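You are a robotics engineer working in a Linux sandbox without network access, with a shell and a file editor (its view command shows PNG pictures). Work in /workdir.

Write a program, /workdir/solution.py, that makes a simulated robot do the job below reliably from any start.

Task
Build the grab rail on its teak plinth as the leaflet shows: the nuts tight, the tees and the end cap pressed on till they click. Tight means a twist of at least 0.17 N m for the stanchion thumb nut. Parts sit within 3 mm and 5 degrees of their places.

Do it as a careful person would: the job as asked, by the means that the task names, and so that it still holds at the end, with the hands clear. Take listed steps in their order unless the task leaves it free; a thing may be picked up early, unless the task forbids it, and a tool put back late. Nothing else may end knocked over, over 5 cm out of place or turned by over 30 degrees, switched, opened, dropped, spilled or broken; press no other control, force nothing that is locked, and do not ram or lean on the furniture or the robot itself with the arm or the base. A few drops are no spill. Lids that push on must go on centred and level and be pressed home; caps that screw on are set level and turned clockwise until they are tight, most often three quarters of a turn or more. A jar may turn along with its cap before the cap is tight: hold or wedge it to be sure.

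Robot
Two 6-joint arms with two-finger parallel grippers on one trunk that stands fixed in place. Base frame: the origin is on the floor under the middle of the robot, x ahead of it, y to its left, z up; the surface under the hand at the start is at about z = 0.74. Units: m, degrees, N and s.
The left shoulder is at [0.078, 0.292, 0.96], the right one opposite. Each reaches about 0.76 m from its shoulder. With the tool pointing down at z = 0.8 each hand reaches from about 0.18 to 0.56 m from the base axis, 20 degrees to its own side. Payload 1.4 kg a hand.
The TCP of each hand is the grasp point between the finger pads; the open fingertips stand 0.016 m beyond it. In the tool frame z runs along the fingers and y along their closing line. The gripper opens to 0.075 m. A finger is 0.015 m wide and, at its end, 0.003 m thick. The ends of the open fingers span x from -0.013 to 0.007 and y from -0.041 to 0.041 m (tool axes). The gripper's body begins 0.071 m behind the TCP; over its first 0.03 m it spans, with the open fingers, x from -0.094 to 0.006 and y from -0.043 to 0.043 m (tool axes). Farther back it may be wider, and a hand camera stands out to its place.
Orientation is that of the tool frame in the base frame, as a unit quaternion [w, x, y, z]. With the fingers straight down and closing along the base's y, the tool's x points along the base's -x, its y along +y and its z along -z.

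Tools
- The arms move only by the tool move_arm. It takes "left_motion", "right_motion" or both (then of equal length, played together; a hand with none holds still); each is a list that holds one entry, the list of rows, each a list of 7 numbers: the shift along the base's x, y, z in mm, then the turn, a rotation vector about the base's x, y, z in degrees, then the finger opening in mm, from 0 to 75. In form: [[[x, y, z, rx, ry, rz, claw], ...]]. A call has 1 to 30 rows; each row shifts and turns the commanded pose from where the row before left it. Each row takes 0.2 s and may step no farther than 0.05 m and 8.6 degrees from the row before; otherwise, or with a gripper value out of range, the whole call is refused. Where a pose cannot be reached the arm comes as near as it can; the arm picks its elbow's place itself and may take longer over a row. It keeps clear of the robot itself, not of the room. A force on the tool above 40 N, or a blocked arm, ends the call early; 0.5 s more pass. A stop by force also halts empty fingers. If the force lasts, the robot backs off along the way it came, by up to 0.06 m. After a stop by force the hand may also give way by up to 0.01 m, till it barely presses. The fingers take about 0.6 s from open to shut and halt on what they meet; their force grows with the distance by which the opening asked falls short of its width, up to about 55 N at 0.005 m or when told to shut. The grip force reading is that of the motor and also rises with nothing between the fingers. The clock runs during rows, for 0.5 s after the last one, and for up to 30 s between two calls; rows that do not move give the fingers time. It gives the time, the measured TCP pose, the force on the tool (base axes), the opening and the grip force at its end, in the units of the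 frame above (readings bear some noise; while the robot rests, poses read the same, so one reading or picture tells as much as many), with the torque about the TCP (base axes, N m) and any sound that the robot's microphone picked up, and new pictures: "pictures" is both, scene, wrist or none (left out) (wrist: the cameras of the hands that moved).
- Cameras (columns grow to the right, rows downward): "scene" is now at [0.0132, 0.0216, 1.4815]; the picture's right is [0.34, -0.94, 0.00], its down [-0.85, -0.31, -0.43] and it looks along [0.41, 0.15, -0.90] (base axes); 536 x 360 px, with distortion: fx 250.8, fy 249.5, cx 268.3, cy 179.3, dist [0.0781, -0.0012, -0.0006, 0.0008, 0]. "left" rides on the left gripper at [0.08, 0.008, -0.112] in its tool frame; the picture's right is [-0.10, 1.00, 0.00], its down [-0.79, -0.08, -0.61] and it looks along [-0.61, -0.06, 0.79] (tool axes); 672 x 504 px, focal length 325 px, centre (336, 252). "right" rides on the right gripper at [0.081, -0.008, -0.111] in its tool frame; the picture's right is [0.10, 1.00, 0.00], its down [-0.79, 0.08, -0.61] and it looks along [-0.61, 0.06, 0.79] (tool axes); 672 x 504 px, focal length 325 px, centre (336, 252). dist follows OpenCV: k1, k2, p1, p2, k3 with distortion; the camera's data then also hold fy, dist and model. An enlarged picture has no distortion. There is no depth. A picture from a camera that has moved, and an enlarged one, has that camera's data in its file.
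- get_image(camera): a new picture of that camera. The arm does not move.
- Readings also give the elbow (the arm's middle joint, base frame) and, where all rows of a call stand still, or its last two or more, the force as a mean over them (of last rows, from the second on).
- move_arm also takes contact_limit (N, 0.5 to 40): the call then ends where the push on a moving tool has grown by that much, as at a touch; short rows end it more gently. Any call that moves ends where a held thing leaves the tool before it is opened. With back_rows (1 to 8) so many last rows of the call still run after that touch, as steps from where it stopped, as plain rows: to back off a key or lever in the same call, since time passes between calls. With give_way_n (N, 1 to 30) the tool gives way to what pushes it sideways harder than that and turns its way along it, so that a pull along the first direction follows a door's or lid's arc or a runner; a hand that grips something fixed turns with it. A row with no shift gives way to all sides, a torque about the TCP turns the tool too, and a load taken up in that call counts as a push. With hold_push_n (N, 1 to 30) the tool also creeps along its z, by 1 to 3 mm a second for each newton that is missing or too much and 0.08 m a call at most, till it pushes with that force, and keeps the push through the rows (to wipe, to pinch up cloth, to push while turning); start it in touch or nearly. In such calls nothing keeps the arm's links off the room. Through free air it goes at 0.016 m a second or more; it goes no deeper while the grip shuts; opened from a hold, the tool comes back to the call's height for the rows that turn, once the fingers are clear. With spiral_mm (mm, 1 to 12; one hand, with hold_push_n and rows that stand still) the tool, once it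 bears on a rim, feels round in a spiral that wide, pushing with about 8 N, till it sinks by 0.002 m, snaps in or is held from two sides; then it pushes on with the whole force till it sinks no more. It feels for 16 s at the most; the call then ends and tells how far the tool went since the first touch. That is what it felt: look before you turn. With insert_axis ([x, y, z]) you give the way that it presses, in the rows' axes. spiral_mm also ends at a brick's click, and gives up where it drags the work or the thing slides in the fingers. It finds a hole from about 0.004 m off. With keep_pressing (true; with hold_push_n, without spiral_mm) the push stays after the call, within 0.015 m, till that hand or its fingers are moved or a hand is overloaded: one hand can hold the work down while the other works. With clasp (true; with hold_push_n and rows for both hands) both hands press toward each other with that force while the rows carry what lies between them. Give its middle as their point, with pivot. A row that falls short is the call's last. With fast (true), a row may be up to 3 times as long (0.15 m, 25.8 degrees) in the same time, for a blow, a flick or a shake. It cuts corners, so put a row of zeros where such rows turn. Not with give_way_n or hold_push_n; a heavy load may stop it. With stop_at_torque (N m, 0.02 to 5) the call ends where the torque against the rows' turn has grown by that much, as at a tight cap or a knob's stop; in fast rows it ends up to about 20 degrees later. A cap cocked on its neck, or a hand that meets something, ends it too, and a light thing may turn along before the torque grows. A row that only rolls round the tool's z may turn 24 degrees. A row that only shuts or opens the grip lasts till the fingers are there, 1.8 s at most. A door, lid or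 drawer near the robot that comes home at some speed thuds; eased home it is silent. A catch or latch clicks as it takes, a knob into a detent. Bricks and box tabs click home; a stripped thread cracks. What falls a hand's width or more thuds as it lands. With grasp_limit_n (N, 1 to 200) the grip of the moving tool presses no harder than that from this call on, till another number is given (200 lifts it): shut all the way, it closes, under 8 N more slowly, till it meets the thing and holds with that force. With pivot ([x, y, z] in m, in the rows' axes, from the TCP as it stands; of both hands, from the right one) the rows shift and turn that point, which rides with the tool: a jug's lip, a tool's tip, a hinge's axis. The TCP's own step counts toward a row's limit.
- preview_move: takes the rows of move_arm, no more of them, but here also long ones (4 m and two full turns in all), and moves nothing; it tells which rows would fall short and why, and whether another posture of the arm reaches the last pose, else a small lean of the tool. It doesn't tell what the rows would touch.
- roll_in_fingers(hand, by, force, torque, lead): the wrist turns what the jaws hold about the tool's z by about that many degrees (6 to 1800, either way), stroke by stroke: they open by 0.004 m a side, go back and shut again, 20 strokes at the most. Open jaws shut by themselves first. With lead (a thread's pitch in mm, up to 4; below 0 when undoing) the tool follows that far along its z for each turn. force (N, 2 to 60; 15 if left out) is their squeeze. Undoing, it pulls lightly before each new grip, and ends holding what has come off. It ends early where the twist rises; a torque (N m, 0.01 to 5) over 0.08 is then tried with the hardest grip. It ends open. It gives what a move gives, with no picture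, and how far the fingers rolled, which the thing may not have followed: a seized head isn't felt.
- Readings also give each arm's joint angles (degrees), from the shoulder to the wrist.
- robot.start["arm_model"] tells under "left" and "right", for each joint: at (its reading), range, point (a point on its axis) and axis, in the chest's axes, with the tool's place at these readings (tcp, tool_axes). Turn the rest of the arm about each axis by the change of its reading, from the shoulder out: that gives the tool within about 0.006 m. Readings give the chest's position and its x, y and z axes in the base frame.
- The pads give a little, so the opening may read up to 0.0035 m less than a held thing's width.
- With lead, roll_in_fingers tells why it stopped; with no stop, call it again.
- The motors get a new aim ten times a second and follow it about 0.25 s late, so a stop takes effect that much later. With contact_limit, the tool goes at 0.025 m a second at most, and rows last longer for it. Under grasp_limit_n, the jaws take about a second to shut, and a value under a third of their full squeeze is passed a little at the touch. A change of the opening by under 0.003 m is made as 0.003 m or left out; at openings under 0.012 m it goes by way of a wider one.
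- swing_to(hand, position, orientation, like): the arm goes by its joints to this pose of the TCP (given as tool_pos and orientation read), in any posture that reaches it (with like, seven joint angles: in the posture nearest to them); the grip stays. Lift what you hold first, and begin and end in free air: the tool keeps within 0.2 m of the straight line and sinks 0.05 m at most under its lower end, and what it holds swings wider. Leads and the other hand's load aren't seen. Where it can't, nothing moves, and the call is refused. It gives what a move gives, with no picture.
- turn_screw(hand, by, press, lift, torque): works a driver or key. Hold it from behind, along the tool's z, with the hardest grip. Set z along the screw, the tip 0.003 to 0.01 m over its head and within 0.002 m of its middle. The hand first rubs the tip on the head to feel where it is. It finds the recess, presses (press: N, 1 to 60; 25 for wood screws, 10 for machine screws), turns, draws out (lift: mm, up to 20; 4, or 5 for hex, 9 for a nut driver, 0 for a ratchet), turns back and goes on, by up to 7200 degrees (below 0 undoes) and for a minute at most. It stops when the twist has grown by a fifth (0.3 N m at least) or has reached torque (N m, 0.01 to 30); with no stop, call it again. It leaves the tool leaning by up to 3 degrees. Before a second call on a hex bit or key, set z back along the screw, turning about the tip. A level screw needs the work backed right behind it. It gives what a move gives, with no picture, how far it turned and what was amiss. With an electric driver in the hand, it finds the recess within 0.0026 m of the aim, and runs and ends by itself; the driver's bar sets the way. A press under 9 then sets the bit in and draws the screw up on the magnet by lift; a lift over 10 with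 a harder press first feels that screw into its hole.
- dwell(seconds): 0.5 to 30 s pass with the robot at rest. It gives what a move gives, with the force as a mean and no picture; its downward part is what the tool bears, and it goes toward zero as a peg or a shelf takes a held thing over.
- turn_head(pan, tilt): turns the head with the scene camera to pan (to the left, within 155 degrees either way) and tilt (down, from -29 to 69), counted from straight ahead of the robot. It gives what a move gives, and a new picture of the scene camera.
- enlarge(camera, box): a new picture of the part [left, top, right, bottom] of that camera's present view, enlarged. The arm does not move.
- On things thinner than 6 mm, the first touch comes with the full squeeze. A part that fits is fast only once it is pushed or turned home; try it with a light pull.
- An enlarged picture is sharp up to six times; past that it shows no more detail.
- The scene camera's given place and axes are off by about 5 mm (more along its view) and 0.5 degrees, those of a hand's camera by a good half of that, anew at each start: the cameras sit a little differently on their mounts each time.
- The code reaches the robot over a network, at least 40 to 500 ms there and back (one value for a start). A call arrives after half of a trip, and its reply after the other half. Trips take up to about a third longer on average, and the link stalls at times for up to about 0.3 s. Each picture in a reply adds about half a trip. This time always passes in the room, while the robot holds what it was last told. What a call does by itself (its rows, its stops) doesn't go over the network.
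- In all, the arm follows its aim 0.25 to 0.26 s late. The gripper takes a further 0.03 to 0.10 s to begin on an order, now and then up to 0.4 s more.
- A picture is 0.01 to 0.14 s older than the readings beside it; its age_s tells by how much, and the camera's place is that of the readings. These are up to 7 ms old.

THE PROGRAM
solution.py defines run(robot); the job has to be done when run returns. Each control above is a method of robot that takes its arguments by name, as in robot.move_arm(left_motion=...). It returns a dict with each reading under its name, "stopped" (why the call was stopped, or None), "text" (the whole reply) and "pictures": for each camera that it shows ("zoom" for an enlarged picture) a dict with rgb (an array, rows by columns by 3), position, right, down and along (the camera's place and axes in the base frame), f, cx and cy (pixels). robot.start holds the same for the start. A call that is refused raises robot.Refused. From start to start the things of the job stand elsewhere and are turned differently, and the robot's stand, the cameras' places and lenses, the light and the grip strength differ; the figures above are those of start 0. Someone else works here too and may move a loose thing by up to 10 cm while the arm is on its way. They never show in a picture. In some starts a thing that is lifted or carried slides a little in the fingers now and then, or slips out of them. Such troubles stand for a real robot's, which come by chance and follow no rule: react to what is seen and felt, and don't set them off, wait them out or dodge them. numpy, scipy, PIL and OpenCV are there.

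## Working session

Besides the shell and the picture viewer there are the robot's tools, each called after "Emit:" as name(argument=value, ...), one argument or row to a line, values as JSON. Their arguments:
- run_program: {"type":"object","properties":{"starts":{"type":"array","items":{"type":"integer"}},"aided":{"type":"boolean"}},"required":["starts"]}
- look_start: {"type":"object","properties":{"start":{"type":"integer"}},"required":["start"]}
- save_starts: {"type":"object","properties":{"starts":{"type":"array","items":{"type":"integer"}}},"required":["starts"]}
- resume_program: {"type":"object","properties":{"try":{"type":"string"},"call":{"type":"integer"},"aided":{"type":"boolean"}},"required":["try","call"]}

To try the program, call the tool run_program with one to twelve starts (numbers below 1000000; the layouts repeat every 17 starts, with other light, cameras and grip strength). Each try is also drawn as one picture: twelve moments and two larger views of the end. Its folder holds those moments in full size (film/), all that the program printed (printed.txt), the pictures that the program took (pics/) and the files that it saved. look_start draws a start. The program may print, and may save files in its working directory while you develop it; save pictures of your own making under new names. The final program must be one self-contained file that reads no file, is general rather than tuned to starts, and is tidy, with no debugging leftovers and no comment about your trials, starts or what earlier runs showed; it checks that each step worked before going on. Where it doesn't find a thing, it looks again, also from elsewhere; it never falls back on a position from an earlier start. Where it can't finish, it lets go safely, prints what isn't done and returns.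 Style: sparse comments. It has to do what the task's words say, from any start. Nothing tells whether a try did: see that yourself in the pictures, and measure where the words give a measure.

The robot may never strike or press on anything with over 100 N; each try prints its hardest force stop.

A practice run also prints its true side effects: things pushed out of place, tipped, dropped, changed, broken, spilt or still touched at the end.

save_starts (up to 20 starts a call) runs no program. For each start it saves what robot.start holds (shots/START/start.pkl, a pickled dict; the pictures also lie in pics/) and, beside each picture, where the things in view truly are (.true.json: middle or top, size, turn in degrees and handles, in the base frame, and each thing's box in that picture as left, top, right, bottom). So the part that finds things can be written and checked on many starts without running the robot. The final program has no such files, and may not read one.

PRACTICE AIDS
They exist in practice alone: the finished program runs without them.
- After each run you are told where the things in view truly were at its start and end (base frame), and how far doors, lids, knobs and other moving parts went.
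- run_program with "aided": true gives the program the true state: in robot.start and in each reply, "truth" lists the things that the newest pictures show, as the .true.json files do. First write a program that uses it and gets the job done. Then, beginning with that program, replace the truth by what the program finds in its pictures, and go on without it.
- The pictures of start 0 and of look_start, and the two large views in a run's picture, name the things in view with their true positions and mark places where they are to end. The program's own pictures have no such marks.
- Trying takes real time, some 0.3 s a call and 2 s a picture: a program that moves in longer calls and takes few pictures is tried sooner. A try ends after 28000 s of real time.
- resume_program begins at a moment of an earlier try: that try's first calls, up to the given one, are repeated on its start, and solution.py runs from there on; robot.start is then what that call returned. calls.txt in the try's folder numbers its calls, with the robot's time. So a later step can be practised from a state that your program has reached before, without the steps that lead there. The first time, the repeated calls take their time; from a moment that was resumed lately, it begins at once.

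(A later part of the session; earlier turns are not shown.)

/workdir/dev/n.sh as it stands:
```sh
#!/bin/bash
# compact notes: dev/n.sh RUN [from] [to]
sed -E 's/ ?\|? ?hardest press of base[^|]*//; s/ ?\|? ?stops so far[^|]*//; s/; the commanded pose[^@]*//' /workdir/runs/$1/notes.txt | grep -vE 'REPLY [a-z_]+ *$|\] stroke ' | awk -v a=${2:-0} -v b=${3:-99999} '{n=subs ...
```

```bash
cd /workdir && W=200 dev/n.sh 061_start5 | grep -v CHECKPOINT
```

```text
[638 1228s] pick grip [-0.4 -1.   0.5] [-0.2  0.6 -0.3] [  8.2  69.1  46.3  57.6  87.9 102.3]
[655 1262s] pick tube [-2.3  2.6 -2.6] [-6.6  2.1  2.8] [ 18.7  60.8  64.3  52.2  99.6 -67.1]
[656 1265s] pick again [ 0.8 -0.6 -0.4] [0.3 0.2 1.1]
[662 1275s]   watched [ -0.8 414.8 115.5] truth (array([ -1.5, 413.8, 115. ]), 89, 'grip', array([ -18.2, -264.3,   16. ]))
[665 1278s]   watched [  0.  414.7 114.8] truth (array([ -2.5, 413.8, 114. ]), 89, 'grip', array([ -18.2, -264.3,   16. ]))
[668 1280s]   watched [ -0.1 416.8 113.3] truth (array([ -2.5, 413.8, 114. ]), 89, 'grip', array([ -18.2, -264.3,   16. ]))
[671 1284s]   watched [  0.5 394.3 108.6] truth (array([ -2.3, 390.8, 109. ]), 90, 'grip', array([ -18.2, -264.3,   16. ]))
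[671 1284s] line_up 0 [ 0.6 14.2 -4.5  0.6 14.2 -4.3] [-0.4 -0.1 -0. ]
[674 1287s]   watched [  1.9 395.8 112.4] truth (array([ -0.4, 392.9, 113. ]), 90, 'grip', array([ -18.2, -264.3,   16. ]))
[674 1287s] line_up 1 [ 2.3 15.7 -0.1  2.2 15.7 -0. ] [-0.1  0.4 -0.2]
[677 1289s]   watched [  0.3 394.  112.4] truth (array([ -2.3, 390.8, 113. ]), 90, 'grip', array([ -18.2, -264.3,   16. ]))
[677 1289s] line_up 2 [ 0.3 13.9 -0.4  0.3 13.9 -0.2] [-0.3  0.   0. ]
[678 1291s] shove 382 381.6 [ 0.8 -0.4  0.8  0.2 -0.   0. ] [ 4.5  1.2 -2.9] [3.1 5.6 1.3]
[679 1291s]   truth (array([ -1.7, 378.8, 114. ]), 90, 'grip', None) [0. 0. 0. 0. 0. 0.]
[680 1293s] shove 367 368.2 [-0.3  1.2  0.3  0.2 -0.   0.1] [ 3.7  0.8 -2.1] [3.1 5.6 0.8]
[681 1293s]   truth (array([ -3. , 365.7, 113. ]), 90, 'grip', None) [0. 0. 0. 0. 0. 0.]
[682 1294s] shove 362 362.7 [-0.1  0.7 -0.   0.2 -0.  -0. ] [ 4.4  0.5 -1.8] [4.  5.8 0.8]
[683 1294s]   truth (array([ -2.7, 359.7, 113. ]), 90, 'grip', None) [0. 0. 0. 0. 0. 0.]
[684 1296s] shove 352 352.1 [ 0.8  0.1  0.1  0.2 -0.   0. ] [ 3.1  0.6 -2.1] [2.9 5.8 1.4]
[685 1296s]   truth (array([ -2.1, 348.7, 113. ]), 90, 'grip', None) [0. 0. 0. 0. 0. 0.]
[692 1307s] pick grip [-1.8  0.5  0.5] [-0.2 -1.2  1.6] [ 30.   38.5 106.   32.4  91.2  -2.2]
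[698 1317s] line_up 0 [ 0.1  0.7 34.7 -1.2  0.6 34.5] [ 0.1 -0.2 -0.5]
[703 1324s] grip (0, 0, 0) [-2.3 -0.2 -2.1 -1.9 -0.2 -4.3] [ 2.4  4.7 -0.4]
[706 1327s] grip (0, 0, 0) [-0.3  0.  -1.1 -0.7  0.  -1.7] [3.3 7.6 0.4]
[709 1331s] grip (0, 0, 0) [ 1.1 -0.  -3.6  0.6 -0.  -4.2] [ 0.6  3.  -0.7]
[712 1336s] grip (0, 0, 0) [-0.6  0.5 -1.1 -1.1  0.5 -1.9] [ 1.3  4.3 -0.8]
[713 1339s] shove 340 339.2 [-0.3 -0.8 -1.5 -0.2  0.  -0.2] [ 1.3  1.  -3.8] [ 1.4  3.1 -0.8]
[714 1339s]   truth (array([ -1.5, 336.7, 114. ]), 90, 'grip', array([  0.,   0., 110.])) [0. 0. 0. 0. 0. 0.]
[715 1341s] shove 329 336.1 [-1.   7.1  1.3  1.2 -0.1  0.5] [-1.3  3.3 -4.6] [-1.7 -2.5 -0.4]
[716 1341s]   truth (array([ -3.3, 333.6, 117. ]), 92, 'grip', array([ -0.8,  -3. , 107. ])) [0. 0. 0. 0. 0. 0.]
[717 1343s] shove 318 334.9 [-1.3 16.7  3.9  2.5 -0.1  0.9] [-4.8  6.4 -5. ] [-0.2 -3.9  0. ]
[718 1343s]   truth (array([ -4.3, 333.6, 120. ]), 94, 'grip', array([ -0.8,  -3. , 107. ])) [0. 0. 0. 0. 0. 0.]
[719 1345s] shove 317 334.7 [-1.2 17.7  4.1  2.9 -0.1  1. ] [-3.5  6.7 -2.2] [-3.5 -6.4 -0.1]
[720 1345s]   truth (array([ -4.3, 333.6, 120. ]), 94, 'grip', array([ -0.8,  -3. , 107. ])) [0. 0. 0. 0. 0. 0.]
[721 1347s] shove 345 345.6 [-0.9  0.9  0.3  0.2 -0.   0. ] [-5.  -1.2 -3.1] [0.2 0.7 0.2]
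[722 1347s]   truth (array([ -1.7, 340.7, 116. ]), 91, 'grip', array([ -0.8,  -3. , 107. ])) [0. 0. 0. 0. 0. 0.]
[725 1350s] grip (0, 0, 3.5) [ 0.2  1.5  0.  -0.9  1.5 -0.6] [3.9 5.8 0.1]
[728 1353s] grip (0, 0, 3.5) [ 0.6  0.8 -0.7  1.3  0.8 -0.1] [-1.  -2.6 -0.4]
[731 1358s] grip (0, 0, 3.5) [0.3 1.1 0.5 0.6 1.1 0.3] [ 1.1  1.5 -0.4]
[732 1359s] shove 335 336.0 [ 0.2  1.1  0.6  0.2 -0.   0.1] [-3.3  1.9 -1.8] [-1.4 -4.2 -1. ]
[733 1359s]   truth (array([ -1.3, 332.7, 116. ]), 91, 'grip', array([  0.1,  -1. , 115. ])) [0. 0. 0. 0. 0. 0.]
[734 1362s] shove 324 324.1 [ 0.4  0.2  0.6  0.3 -0.   0. ] [-3.4  2.1 -2.4] [-0.4 -1.5 -0.8]
[735 1362s]   truth (array([ -1.6, 320.7, 116. ]), 92, 'grip', array([  0.1,  -1. , 115. ])) [0. 0. 0. 0. 0. 0.]
[736 1364s] shove 320 321.2 [ 0.7  1.4  0.7  0.4 -0.  -0. ] [-2.1  1.2 -2.6] [-0.4 -2.7  0.1]
[737 1364s]   truth (array([ -1.5, 317.7, 116. ]), 92, 'grip', array([  0.1,  -1. , 115. ])) [0. 0. 0. 0. 0. 0.]
[738 1364s] grip (0, 0, 0) [ 0.2  0.6  3.4 -1.4  0.6  4.6] [-0.4 -2.7  0.1]
[739 1366s] shove 310 310.8 [-1.3  1.  -0.5  0.1 -0.   0.3] [-3.5  1.8 -3.8] [-2.8 -5.1  0.3]
[740 1366s]   truth (array([ -2. , 307.7, 116. ]), 92, 'grip', array([  0.,   0., 115.])) [ 0.5  0.   0.3  0.1  0.  -0.1]
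[741 1368s] shove 304 305.1 [-0.6  1.4 -0.2  0.1 -0.   0.4] [-4.7  1.7 -2.6] [ 3.   6.5 -0.8]
[742 1368s]   truth (array([ -1.6, 301.7, 115. ]), 91, 'grip', array([  0.,   0., 115.])) [-0.4  0.  -0.2  0.1  0.   0.1]
[745 1372s] retake [-0. 10.  3.] [ 0. -0. -1.] [-0.  1. -0.] 168.70569639792166
[753 1389s] shove 304 305.7 [ 0.3  1.9 -4.7  0.9 -0.  -0.3] [ 2.7  0.5 -2.4] [ 1.1  4.3 -0.9]
[754 1389s]   truth (array([ -0.9, 305.7, 110. ]), 89, 'grip', array([ -0.9,  -1.1, 115. ])) [0. 0. 0. 0. 0. 0.]
[755 1390s] shove 306 307.2 [-0.1  1.5 -2.2  0.8 -0.  -0.1] [-1.  -0.2 -4.2] [ 1.8  2.4 -0.6]
[756 1390s]   truth (array([ -0.9, 305.7, 111. ]), 89, 'grip', array([ -0.9,  -1.1, 115. ])) [0. 0. 0. 0. 0. 0.]
[757 1392s] shove 296 297.4 [-0.3  1.2 -3.9  0.7 -0.  -0.2] [ 3.8  2.3 -2. ] [ 1.1  3.4 -0.6]
[758 1392s]   truth (array([ -0.4, 296.7, 110. ]), 89, 'grip', array([ -0.9,  -1.1, 114. ])) [0. 0. 0. 0. 0. 0.]
[759 1394s] shove 285 286.7 [-1.5  1.6 -2.9  0.2 -0.   0.2] [ 4.   1.4 -1.4] [-4.9 -9.8 -1.4]
[760 1394s]   truth (array([ -0.9, 286.7, 109. ]), 88, 'grip', array([ -1. ,  -0.1, 115. ])) [-0.2  0.  -2.9  0.4  0.  -0.2]
[761 1396s] shove 274 274.1 [-2.6  0.1 -1.   0.3 -0.   0.5] [ 4.1  1.4 -0.6] [ -5.1 -10.8  -1.1]
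[762 1396s]   truth (array([ -2.2, 273.6, 110. ]), 88, 'grip', array([  0.,   0., 114.])) [-1.3  0.  -5.3  0.4  0.  -0.1]
[763 1398s] shove 263 264.4 [ 0.   1.3 -0.   0.1 -0.   0. ] [ 4.9  3.2 -0.5] [-2.5 -5.6 -0.8]
[764 1398s]   truth (array([ -0.7, 264.7, 110. ]), 88, 'grip', array([  0.1,  -1. , 115. ])) [-3.2  0.  -6.   0.6  0.   0.2]
[765 1400s] shove 252 253.6 [-0.4  1.6  0.1  0.3 -0.   0.2] [3.  1.3 0. ] [-2.5 -6.4 -0.4]
[766 1400s]   truth (array([ -1.1, 253.6, 110. ]), 88, 'grip', array([  0.1,  -1. , 115. ])) [-3.2  0.  -6.   0.5  0.   0.2]
[767 1403s] shove 241 243.3 [-0.2  2.3  0.3  0.6 -0.1  0.1] [ 1.5  2.2 -0.4] [3.1 7.6 0.3]
[768 1403s]   truth (array([ -0.6, 243.6, 110. ]), 88, 'grip', array([  0.1,  -1. , 115. ])) [-3.5  0.  -6.   0.5  0.   0.2]
[769 1404s] shove 230 233.2 [-0.   3.2  0.8  1.  -0.1  0. ] [4.3 3.2 0.8] [-0.4 -0.6 -1.1]
[770 1404s]   truth (array([ -1.1, 233.6, 111. ]), 88, 'grip', array([  0.1,  -1. , 115. ])) [-3.7  0.  -6.   0.6  0.   0.2]
[771 1406s] shove 219 223.5 [-0.   4.5  1.3  1.2 -0.1  0.2] [3.7 2.1 0.3] [-2.6 -5.1 -0.4]
[772 1406s]   truth (array([ -0.6, 223.6, 111. ]), 88, 'grip', array([  0.1,  -1. , 115. ])) [-3.8  0.  -5.9  0.9  0.   0.1]
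[773 1408s] shove 208 212.2 [ 1.3  4.1  1.4  1.3 -0.1  0.1] [2.7 1.5 0.1] [-0.4 -1.2 -0.4]
[774 1408s]   truth (array([ -1. , 212.6, 111. ]), 88, 'grip', array([  0.1,  -1. , 115. ])) [-3.9  0.  -5.5  1.2  0.   0.1]
[775 1410s] shove 197 202.2 [-0.9  5.1  1.4  1.1 -0.1  0.3] [3.6 1.8 0.5] [ 0.  -1.9  0.2]
[776 1410s]   truth (array([ -0.5, 202.6, 112. ]), 88, 'grip', array([  0.1,  -1. , 115. ])) [-3.1  0.  -5.1  1.5  0.  -0. ]
[777 1412s] shove 186 192.0 [ 0.6  5.9  1.7  1.3 -0.2  0.2] [4.2 2.3 0.8] [-0.4  0.6 -0.6]
[778 1412s]   truth (array([ -0.9, 192.6, 112. ]), 88, 'grip', array([  0.1,  -1. , 115. ])) [-3.8  0.  -4.7  1.7  0.  -0.1]
[779 1415s] shove 175 180.6 [ 0.4  5.5  1.7  1.4 -0.2  0.4] [2.2 2.4 0.8] [ 0.9  0.1 -0.2]
[780 1415s]   truth (array([ -0.3, 180.6, 112. ]), 88, 'grip', array([  0.1,  -1. , 115. ])) [-3.3  0.  -4.2  1.8  0.  -0.2]
[781 1418s] shove 164 175.8 [ 0.4 11.6  2.7  2.5 -0.2  0.3] [3.9 4.3 1.1] [ -3.2 -10.6  -2.4]
[782 1418s]   truth (array([ -1. , 175.5, 112. ]), 89, 'grip', array([  0.1,  -2. , 113. ])) [-3.3  0.  -4.2  1.8  0.  -0.2]
[783 1420s] shove 158 167.5 [-0.4  9.7  3.2  2.9 -0.3  0.1] [-0.1  2.7 -0.6] [-0.4 -3.9 -1. ]
[784 1420s]   truth (array([ -0.7, 168.5, 112. ]), 90, 'grip', array([  0.1,  -1. , 112. ])) [-3.3  0.  -4.2  1.8  0.  -0.2]
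[787 1424s] retake [-0. 11.  8.] [ 0.  0. -1.] [-0. -1. -0.] 120.0
[796 1443s] shove 160 168.8 [ 0.4  8.7 -2.4  0.6 -0.   0.5] [-4.5  1.9  0.8] [-3.2 -8.  -0.5]
[797 1443s]   truth (array([ -0.7, 168.5, 111. ]), 90, 'grip', array([ -0.9,  -1.1, 112. ])) [0. 0. 0. 0. 0. 0.]
[798 1446s] shove 151 158.9 [ 1.   7.6 -1.1  1.2 -0.   0.4] [0.3 3.2 1.6] [-3.2 -8.9 -0.7]
[799 1446s]   truth (array([ -1.1, 157.5, 112. ]), 90, 'grip', array([ -0.9,  -1.1, 112. ])) [-0.6  0.  -1.3 -0.7  0.  -0.1]
[803 1456s] shove 147 155.1 [ 1.2  8.1 -0.4  1.2 -0.   0.6] [3.8 2.6 1.5] [ 0.9  1.4 -2. ]
[804 1456s]   truth (array([  0.1, 154.6, 111. ]), 90, 'grip', array([  0.2,  -4. , 110. ])) [-0.7  0.  -1.7 -0.8  0.  -0.2]
[805 1458s] shove 137 146.7 [ 1.   9.5 -0.7  1.3 -0.   0.6] [3.2 3.3 2.7] [ 0.8  2.  -1.3]
[806 1458s]   truth (array([ -0.5, 145.5, 111. ]), 90, 'grip', array([  0.2,  -4. , 110. ])) [-0.6  0.  -1.5 -1.   0.  -0.2]
[807 1460s] shove 129 140.6 [ 1.6 11.9 -0.5  1.6 -0.   0.6] [0.3 3.7 1.8] [ 1.   1.6 -2.2]
[808 1460s]   truth (array([ -0.2, 139.5, 111. ]), 90, 'grip', array([  0.2,  -4. , 110. ])) [-0.9  0.  -1.4 -1.2  0.  -0.2]
[809 1462s] shove 123 133.8 [ 1.5 11.2 -1.   1.8 -0.   0.6] [3.5 2.  1.2] [ 1.   1.5 -1.5]
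[810 1462s]   truth (array([ -0.8, 132.5, 111. ]), 90, 'grip', array([  0.2,  -4. , 110. ])) [-0.9  0.  -0.8 -1.6  0.  -0.4]
[811 1464s] shove 117 127.5 [ 1.4 10.7 -1.1  1.7  0.   0.7] [2.2 2.2 0.7] [ 0.9  0.9 -0.9]
[812 1464s]   truth (array([ -0.5, 126.5, 111. ]), 90, 'grip', array([  0.2,  -4. , 110. ])) [-1.   0.  -0.6 -1.7  0.  -0.5]
[813 1465s] shove 116 125.9 [ 1.5 10.  -1.   1.5  0.   0.9] [1.9 1.8 1.2] [ 0.6  0.9 -2. ]
[814 1465s]   truth (array([ -0.4, 124.5, 111. ]), 90, 'grip', array([  0.2,  -4. , 110. ])) [-1.   0.  -0.5 -1.9  0.  -0.5]
[815 1468s] shove 106 120.6 [ 1.9 14.6 -1.1  1.5  0.   0.8] [1.6 5.5 1.7] [ 0.9  0.7 -1.5]
[816 1468s]   truth (array([ -0.1, 119.5, 111. ]), 90, 'grip', array([  0.2,  -4. , 110. ])) [-1.   0.  -0.5 -1.9  0.  -0.5]
[817 1469s] shove 116 119.6 [ 1.3  3.7 -1.2  1.5  0.   0.7] [2.1 5.  1.7] [ 1.9  0.6 -1.3]
[818 1469s]   truth (array([ -0.1, 119.5, 111. ]), 90, 'grip', array([  0.2,  -4. , 110. ])) [-1.   0.  -0.5 -1.9  0.  -0.5]
[826 1483s] pick cap [ 1.3 -2.9  1.8] [-7.  -3.5  2.1] [29.8 65.7 66.9 -1.1 98.7  4.7]
[827 1485s] pick again [-0.1 -0.1  1.5] [-3.5 -1.6  1.3]
[835 1496s] line_up 0 [ -0.2 -20.9  -1.4] [-0.  -0.4  0.3]
[838 1499s] line_up 1 [ -0.8 -20.4  -1.3] [ 0.2 -0.1  0.3]
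[841 1501s] line_up 2 [ -0.6 -20.1  -1.1] [0.2 0.1 0.1]
[843 1504s] ENTRY cap 17 9.1 [-1.5 -2.4  2.3]
[845 1508s] press 0.25 [(array([ -1. , -10.1,   2.6]), array([-2.5,  2.7,  0.8, -0.3, -0. ,  0.6])), (array([3. , 7.2, 4.1]), array([ 2.9, -6.7,  0.3,  0.3, -0.3, -0.9]))] 
[846 1509s] REPLY move_arm heard: snap @ 
[846 1509s] press 0.38 [(array([ -0.5, -15.4,  -1.4]), array([-2.5,  4.4,  1.3, -0.5, -0.3,  0.3])), (array([ 2.7, 12.2,  4.2]), array([ 2.1, -7.5,  0.4,  0.2, -0.2, -1.1]))] heard: snap
[852 1519s] grip ends [-79.2  72. ] 0.34 -0.03
[859 1535s] nudge [0.1 2.1 0.2] [-4.1 -4.5  0.4]
[860 1537s] nudge [-0.1  1.   0.1] [-4.5 -5.4  0.1]
[861 1538s] nudge [-0.6 -1.5  0.4] [-7.5 -6.5 -0.7]
[866 1546s] grip ends [-73.8  78.2] 0.34 -0.03
[873 1562s] nudge [ 0.   1.  -0.4] [6.7 6.4 0.4]
[878 1570s] grip ends [-76.8  74.8] 0.34 -0.03
[885 1585s] nudge [-0.3  0.9 -0.2] [-6.8 -6.1  0.6]
[886 1586s] nudge [ 0.3 -0.1 -0.5] [ 3.   2.3 -0.1]
[891 1594s] grip ends [-75.5  76. ] 0.34 -0.03
[897 1604s] grip ends [-75.5  76. ] 0.34 -0.03
[897 1604s] RESULT 0.25 [   0.  -123.3  111.9]
```

View /workdir/runs/061_start5/film.png

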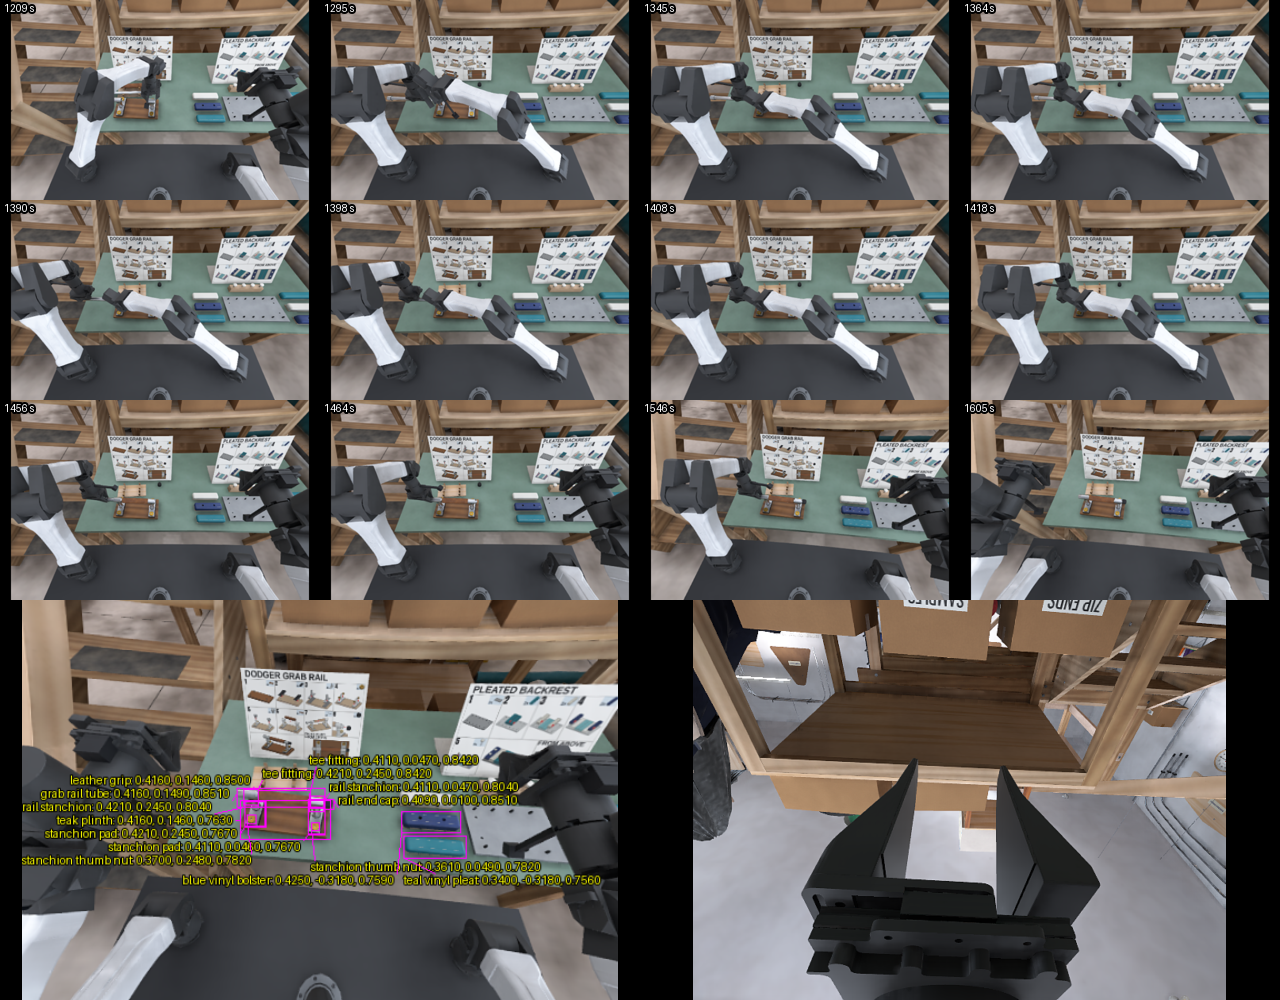

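```bash
cd /workdir && ls && wc -l src/* && cat dev/full.py && cat dev/build.py
```

```text
bak
dev
mont.py
pics
runs
shots
solution.py
src
start0
worlds
    86 src/a_math.py
   126 src/b_shapes.py
   206 src/c_vision.py
   258 src/d_arm.py
   209 src/e_world.py
   240 src/f_sight.py
   232 src/f_survey.py
   291 src/g_hands.py
   225 src/h_work.py
   177 src/j_job.py
   353 src/k_rail.py
    50 src/m_run.py
  2453 total
import glob,traceback
for _f in sorted(glob.glob('/workdir/src/*.py'))+['/workdir/dev/harness.py']: exec(compile(open(_f).read(),_f,'exec'))
def run(robot):
    global SPY
    SPY=robot=Spy(robot); h=Job(robot)
    h.wake(); h.build()
    note('END',[(t['name'],t['centre'],t['yaw']) for t in robot.truth if t['name'] in NAMES])
# builds the final program: python3 dev/build.py [out]
import glob,re,sys,ast
src=''.join(open(f).read() for f in sorted(glob.glob('/workdir/src/*.py')))
lines=[l for l in src.split('\n') if not re.match(r'\s*(if [^:]+: )?(note|lag_log|checkpoint|note_trouble)\(',l)]
src='\n'.join(lines)
src=re.sub(r'except Exception as trouble:\n(\s+if done ==)',r'except Exception:\n\1',src)
ast.parse(src)
assert not re.search(r'\b(note|nut_truth|truth|checkpoint|SPY)\b',src)
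open(sys.argv[1] if sys.argv[1:] else '/workdir/solution.py','w').write(src)
print(len(lines),'lines, longest',max(map(len,lines)))
```

```bash
cd /workdir && cat src/m_run.py src/h_work.py
```

```text
# ---------------------------------------------------------------- the whole job

class Job(Rail):
    def steps(self):
        sides = {1: 'left', -1: 'right'}
        return ([('finding the parts', self.begin), ('making room', self.make_room)]
                + [(f'the {sides[side]} {name}', self.lay, name, side) for name in ('pad', 'stanchion') for side in SIDES]
                + [(f'nut {k + 1}', self.fasten, stud) for k, stud in enumerate(box((50, -50), (100, -100), (0,))[[0, 2, 1, 3]])]
                + [(f'the {sides[side]} tee', self.set_tee, side) for side in SIDES]
                + [('the grip and the tube', self.thread_tube), ('the end cap', self.set_cap), ('centring the grip', self.finish)])

    def begin(self):
        self.survey()
        for arm in self.arms:
            self.calibrate(arm)
        self.world.skew = (self.world.plinth.middle - self.plinth_from_head) * (1, 1, 0)
        self.survey()

    def give_up(self):
        """Lays down what the hands hold and takes them away."""
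        for _ in range(3):
            try:
                if self.right.busy:
                    self.right.busy = False
                    self.let_go(self.right, on_rail(0))
                self.recover()
                for arm in self.arms:
                    self.park(arm)
                return
            except Exception as trouble:
                print('While letting go:', trouble)

    def build(self, first=0):
        steps = self.steps()
        for k, (name, *step) in enumerate(steps[first:], first):
            try:
                self.attempt(*step)
            except Exception as trouble:
                print(f'Stopped at {name}: {trouble}. Not done:', ', '.join(step[0] for step in steps[k:]))
                return self.give_up()
            checkpoint(self, k + 1)
        print('The grab rail is built.')


def run(robot):
    job = Job(robot)
    job.wake()
    job.build()


# ---------------------------------------------------------------- fetching and placing

class Work(Hands):
    def survey(self):
        """Looks over the table with both arms folded away; if things are missing, again with the hands held otherwise."""
        world = self.world
        for fold, pan in ((0, 0), (-45, 8)):
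            for arm in self.arms:
                self.park(arm, fold)
            found = Survey(*scene_views(self.robot, pan, TILES), world)
            note('survey', [(thing.name, *(thing.middle / MM).round().astype(int).tolist()) for thing in found.things if thing.seat is None], found.corner / MM)
            plinth, mounted, self.plinth_from_head = found.things[0], world.mounted(), found.things[0].middle
            for thing in found.things:
                thing.pose = shift(*world.skew) @ thing.pose
            if not world.things or norm((plinth.middle - world.plinth.middle)[:2]) > 14 * MM:
                self.sight.calibrator.forget_place(plinth.pose, 6 if world.things else 3, 1)
            else:
                plinth = world.plinth
            world.things = ([plinth] + mounted + [arm.load for arm in self.arms if arm.load]
                            + [thing for thing in found.things[1:] if thing.seat is None])
            world.corner, world.clutter = found.corner + world.skew[:2], found.clutter
            if all(len(world.all(name)) == looks[0] for name, looks in LOOKS.items()):
                break

    def attempt(self, step, *what, tries=6):
        """Does a step; after trouble, frees the hands, looks round and does it anew."""
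        for done in range(tries):
            try:
                if done:
                    self.recover()
                return step(*what)
            except Exception as trouble:
                note_trouble(self, step, trouble)
                if done == tries - 1:
                    raise

    def recover(self):
        free = [arm for arm in self.arms if not arm.busy]
        for arm in free:
            if not arm.in_step:
                self.regain_step(arm)
            if not self.holds(arm):
                arm.load = None
                self.set_claw(arm, min(75, max(arm.claw, arm.width + 10)))
            if arm.tool()[2, 3] < TABLE + 0.17:
                self.rise(arm, 42 * MM, arm.way_out if arm.load else -arm.tool()[:3, 2])
                arm.way_out = EZ
        if not self.right.busy:
            self.survey()
        for arm in free:
            if arm.load:
                self.put_away(arm)

    def spots(self, thing, toward):
        """Free places, on the table or the plinth, at which a thing may be put down: (pose, cost)."""
        world, reach = self.world, thing.shape.radius
        grid = [(x, y, TABLE) for x in np.arange(0.27, 0.6, 0.025) for y in world.corner[1] - np.arange(0.04, 0.8, 0.025)
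                if min(x - world.corner[0], world.corner[1] - y) > reach + 15 * MM]
        points = np.vstack([grid, apply(world.plinth.pose, box((-20, 0, 20), (-20, 0, 20), (PLINTH_TOP,)))])
        free = np.full(len(points), np.inf)
        for shape, T, _ in world.obstacles(self.left, [thing], alone=True):
            for height in (4 * MM, 20 * MM):
                distance = np.min([solid.distance(apply(inv(T), points + height * EZ)) for solid in shape.solids[:1 if shape is PLINTH else None]], 0)
                free = np.minimum(free, np.where((points[:, 2] > TABLE) & (shape is PLINTH), np.inf, distance))
        cost = (np.linalg.norm(points - thing.middle, axis=1) + np.linalg.norm(points - toward, axis=1)) / 0.2 + 0.04 / np.maximum(free - reach, MM)
        chosen = []
        for k in np.argsort(cost):
            if free[k] > reach + 12 * MM and all(norm(points[k] - points[i]) > 45 * MM for i in chosen):
                chosen.append(k)
        return [(points[k], cost[k]) for k in chosen[:16]]

    def put_down_places(self, thing, spots, rests):
        places = []
        for (point, cost), (rest, _) in itertools.product(spots, rests):
            middle = apply(rest, thing.shape.middle) * (1, 1, 0)
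            # A tee that is set on the rim of its foot rights itself.
            tips = [(shift(side * 14.8 * MM) @ turn(EY, side * 12) @ shift(-side * 14.8 * MM), 2.0) for side in SIDES if rest[2, 3] > 30 * MM]
            places += [(shift(*point) @ turn(EZ, a) @ tip @ shift(*-middle) @ rest, cost + more)
                       for a in range(0, 360, 60 if thing.kind.round else 20) for tip, more in [(FLAT, 0), *tips]]
        return places

    def plan(self, thing, final, toward):
        """The next move toward the one that final(pose) gives, and whether it is that one itself."""
        start = self.within_reach(thing)
        move = final(start)
        if move:
            return move, True
        spots = self.spots(thing, toward)

        def relay(start, accept, rests):
            for first in range(0, len(spots), 4):
                move = self.moves(thing, start, self.put_down_places(thing, spots[first:first + 4], rests), self.arms, accept=accept)
                if move:
                    return move

        ready = thing.kind.rests[-1:]
        move = relay(start, final, ready) or relay(start, lambda T: relay(T, final, ready), [resting(thing.kind, start)])
        if not move:
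            raise Failed(f'no way to take the {thing.name} to its place')
        return move, False

    def fetch(self, thing, final, toward, take=True):
        """Takes a thing into the hand as final(pose) asks, or only readies it: it is put elsewhere where one grasp will not do."""
        for _ in range(4):
            for _ in range(3):
                move, direct = self.plan(thing, final, toward)
                if direct and not take:
                    return move
                if self.approach(move.arm, thing, move.grasp):
                    break
            self.pick(move.arm, thing, move.grasp)
            if direct:
                return move
            self.put_down(move.arm, move.place)
        raise Failed(f'the {thing.name} could not be taken up as it has to be')

    def put_down(self, arm, place):
        thing = arm.load
        self.travel(arm, arm.solve(shift(z=22 * MM) @ place @ inv(thing.grip)))
        self.check_load(arm)
        T = place @ inv(thing.grip)
        self.run_up(arm, shift(z=6 * MM) @ T, -EZ)
        self.advance(arm, shift(z=-2 * MM) @ T, 2)
        self.release(arm)
        thing.pose = settled(thing.kind, pose((*thing.pose[:2, 3], place[2, 3]), place[:3, :3]))
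        self.withdraw(arm)

    def put_away(self, arm):
        """Lays down what a hand holds, in whatever way it may sit in the fingers."""
        thing = arm.load
        self.sight.held(arm, self.look_at(arm, thing))
        obstacles = self.world.obstacles(arm)
        places = self.put_down_places(thing, self.spots(thing, thing.middle), thing.kind.rests)
        tools = np.array([T @ inv(thing.grip) for T, _ in places])
        q = arm.solve(np.stack([shift(z=4 * MM) @ tools, shift(z=25 * MM) @ tools], 1))
        for k in np.argsort([cost for _, cost in places] + 6 * tools[:, 2, 2] + 20 / np.maximum(arm.room(q).min(-1), 1)):
            if arm.room(q[k]).min() > 3 and self.world.clearance(arm, q[k], arm.width + 10, obstacles).min() > 2 * MM:
                self.travel(arm, q[k, 1])
                try:
                    self.play({arm: arm.lead(self.lines({arm: shift(z=-6 * MM) @ tools[k]}, 3)[arm])}, contact_limit=6)
                except Stopped:
                    pass
                self.release(arm)
                self.regain_step(arm)
                self.withdraw(arm)
                return self.survey()
        raise Failed(f'no place to lay the {thing.name} down')

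    def withdraw(self, arm, distance=40 * MM):
        self.rise(arm, distance, -arm.tool()[:3, 2])

    def bring(self, name, seats, way, distance, lean, arms=None, take=True):
        """Fetches the handiest loose thing of a sort and holds it some way (mm) off one of the seats; gives the arm and that seat."""
        world = self.world
        loose = [thing for thing in world.all(name) if thing.seat is None]
        if not loose:
            raise Missing(f'no {name} is to be seen')
        side = np.sign(seats[0][1, 3])
        thing = max(loose, key=lambda thing: side * thing.middle[1])

        def final(start):
            places = [(world.plinth.pose @ seat, 0) for seat in seats]
            return self.moves(thing, start, places, arms or self.arms, world.plinth.pose[:3, :3] @ way * distance * MM, lean)

        move = self.fetch(thing, final, (world.plinth.pose @ seats[0])[:3, 3], take)
        seat = min(seats, key=lambda T: norm(gap(world.plinth.pose @ T, move.place)))
        if take:
            self.travel(move.arm, move.arm.solve(self.tool_for(move.arm, seat, way * distance)))
            move.arm.way_out = world.plinth.pose[:3, :3] @ way
        return move.arm, seat

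    def enter(self, arm, seat, way, drop, depth, points):
        """Brings the held thing onto what it meets that far (mm) from its seat, and makes sure that it has gone on by depth."""
        self.measure(arm)
        for _ in range(5):
            self.line_up(arm, seat, way, drop + 4, points)
            self.advance(arm, self.tool_for(arm, seat, way * (drop - depth - 2)), 2.5)
            self.measure(arm, load=False)
            note('ENTRY', arm.load.name, drop, '%.1f' % self.height_over(arm, seat, way), arm.force)
            if self.height_over(arm, seat, way) < drop - 0.7 * depth:
                return
            self.wiggle(arm, self.tool_for(arm, seat, way * (drop - depth)), way, 4.5 * MM)
            self.sight.calibrator.loosen(2, 1)
            self.measure(arm, load=False)
            note('WIGGLE', '%.1f' % self.height_over(arm, seat, way), arm.force)
            if self.height_over(arm, seat, way) < drop - 0.5 * depth:
                return
            self.rise(arm, 14 * MM, way)
            self.measure(arm)
        raise Failed(f'the {arm.load.name} does not go on')

    def press(self, poses, forces):
        """Pushes each hand, where it stands at its pose, with a growing share of its force (N) till something clicks."""
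        self.heard, last = '', {arm: arm.aim for arm in poses}
        try:
            for share in np.linspace(0.25, 1, 7):
                self.play({arm: np.linspace(arm.aim, self.strain(arm, T, share * forces[arm]), 5)[[1, 2, 3, 4, 4]] for arm, T in poses.items()})
                note('press', '%.2f' % share, [(arm.force, gap(T, arm.tool()) / UNITS) for arm, T in poses.items()], self.heard)
                if 'snap' in self.heard or 'click' in self.heard:
                    return True
            return False
        finally:
            self.play({arm: np.linspace(arm.aim, last[arm], 8)[1:] for arm in poses})

    def let_go(self, arm, seat):
        thing = arm.load
        self.release(arm)
        thing.seat = seat
        self.sight.calibrator.loosen(2, 1)
        self.withdraw(arm)

    def leave(self, arm, seat, heights=(0,)):
        """Lets go of a thing at its seat, draws back and measures how it sits."""
        thing = arm.load
        self.let_go(arm, seat)
        for _ in range(3):
            T = self.seated(arm, thing, heights)
            note('LEFT', thing.name, T is not None and gap(seat, T) / UNITS)
            if T is not None:
                return
            self.rise(arm, 20 * MM)
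        thing.seat = None
        raise Missing(f'the {thing.name} is not at its place')
```

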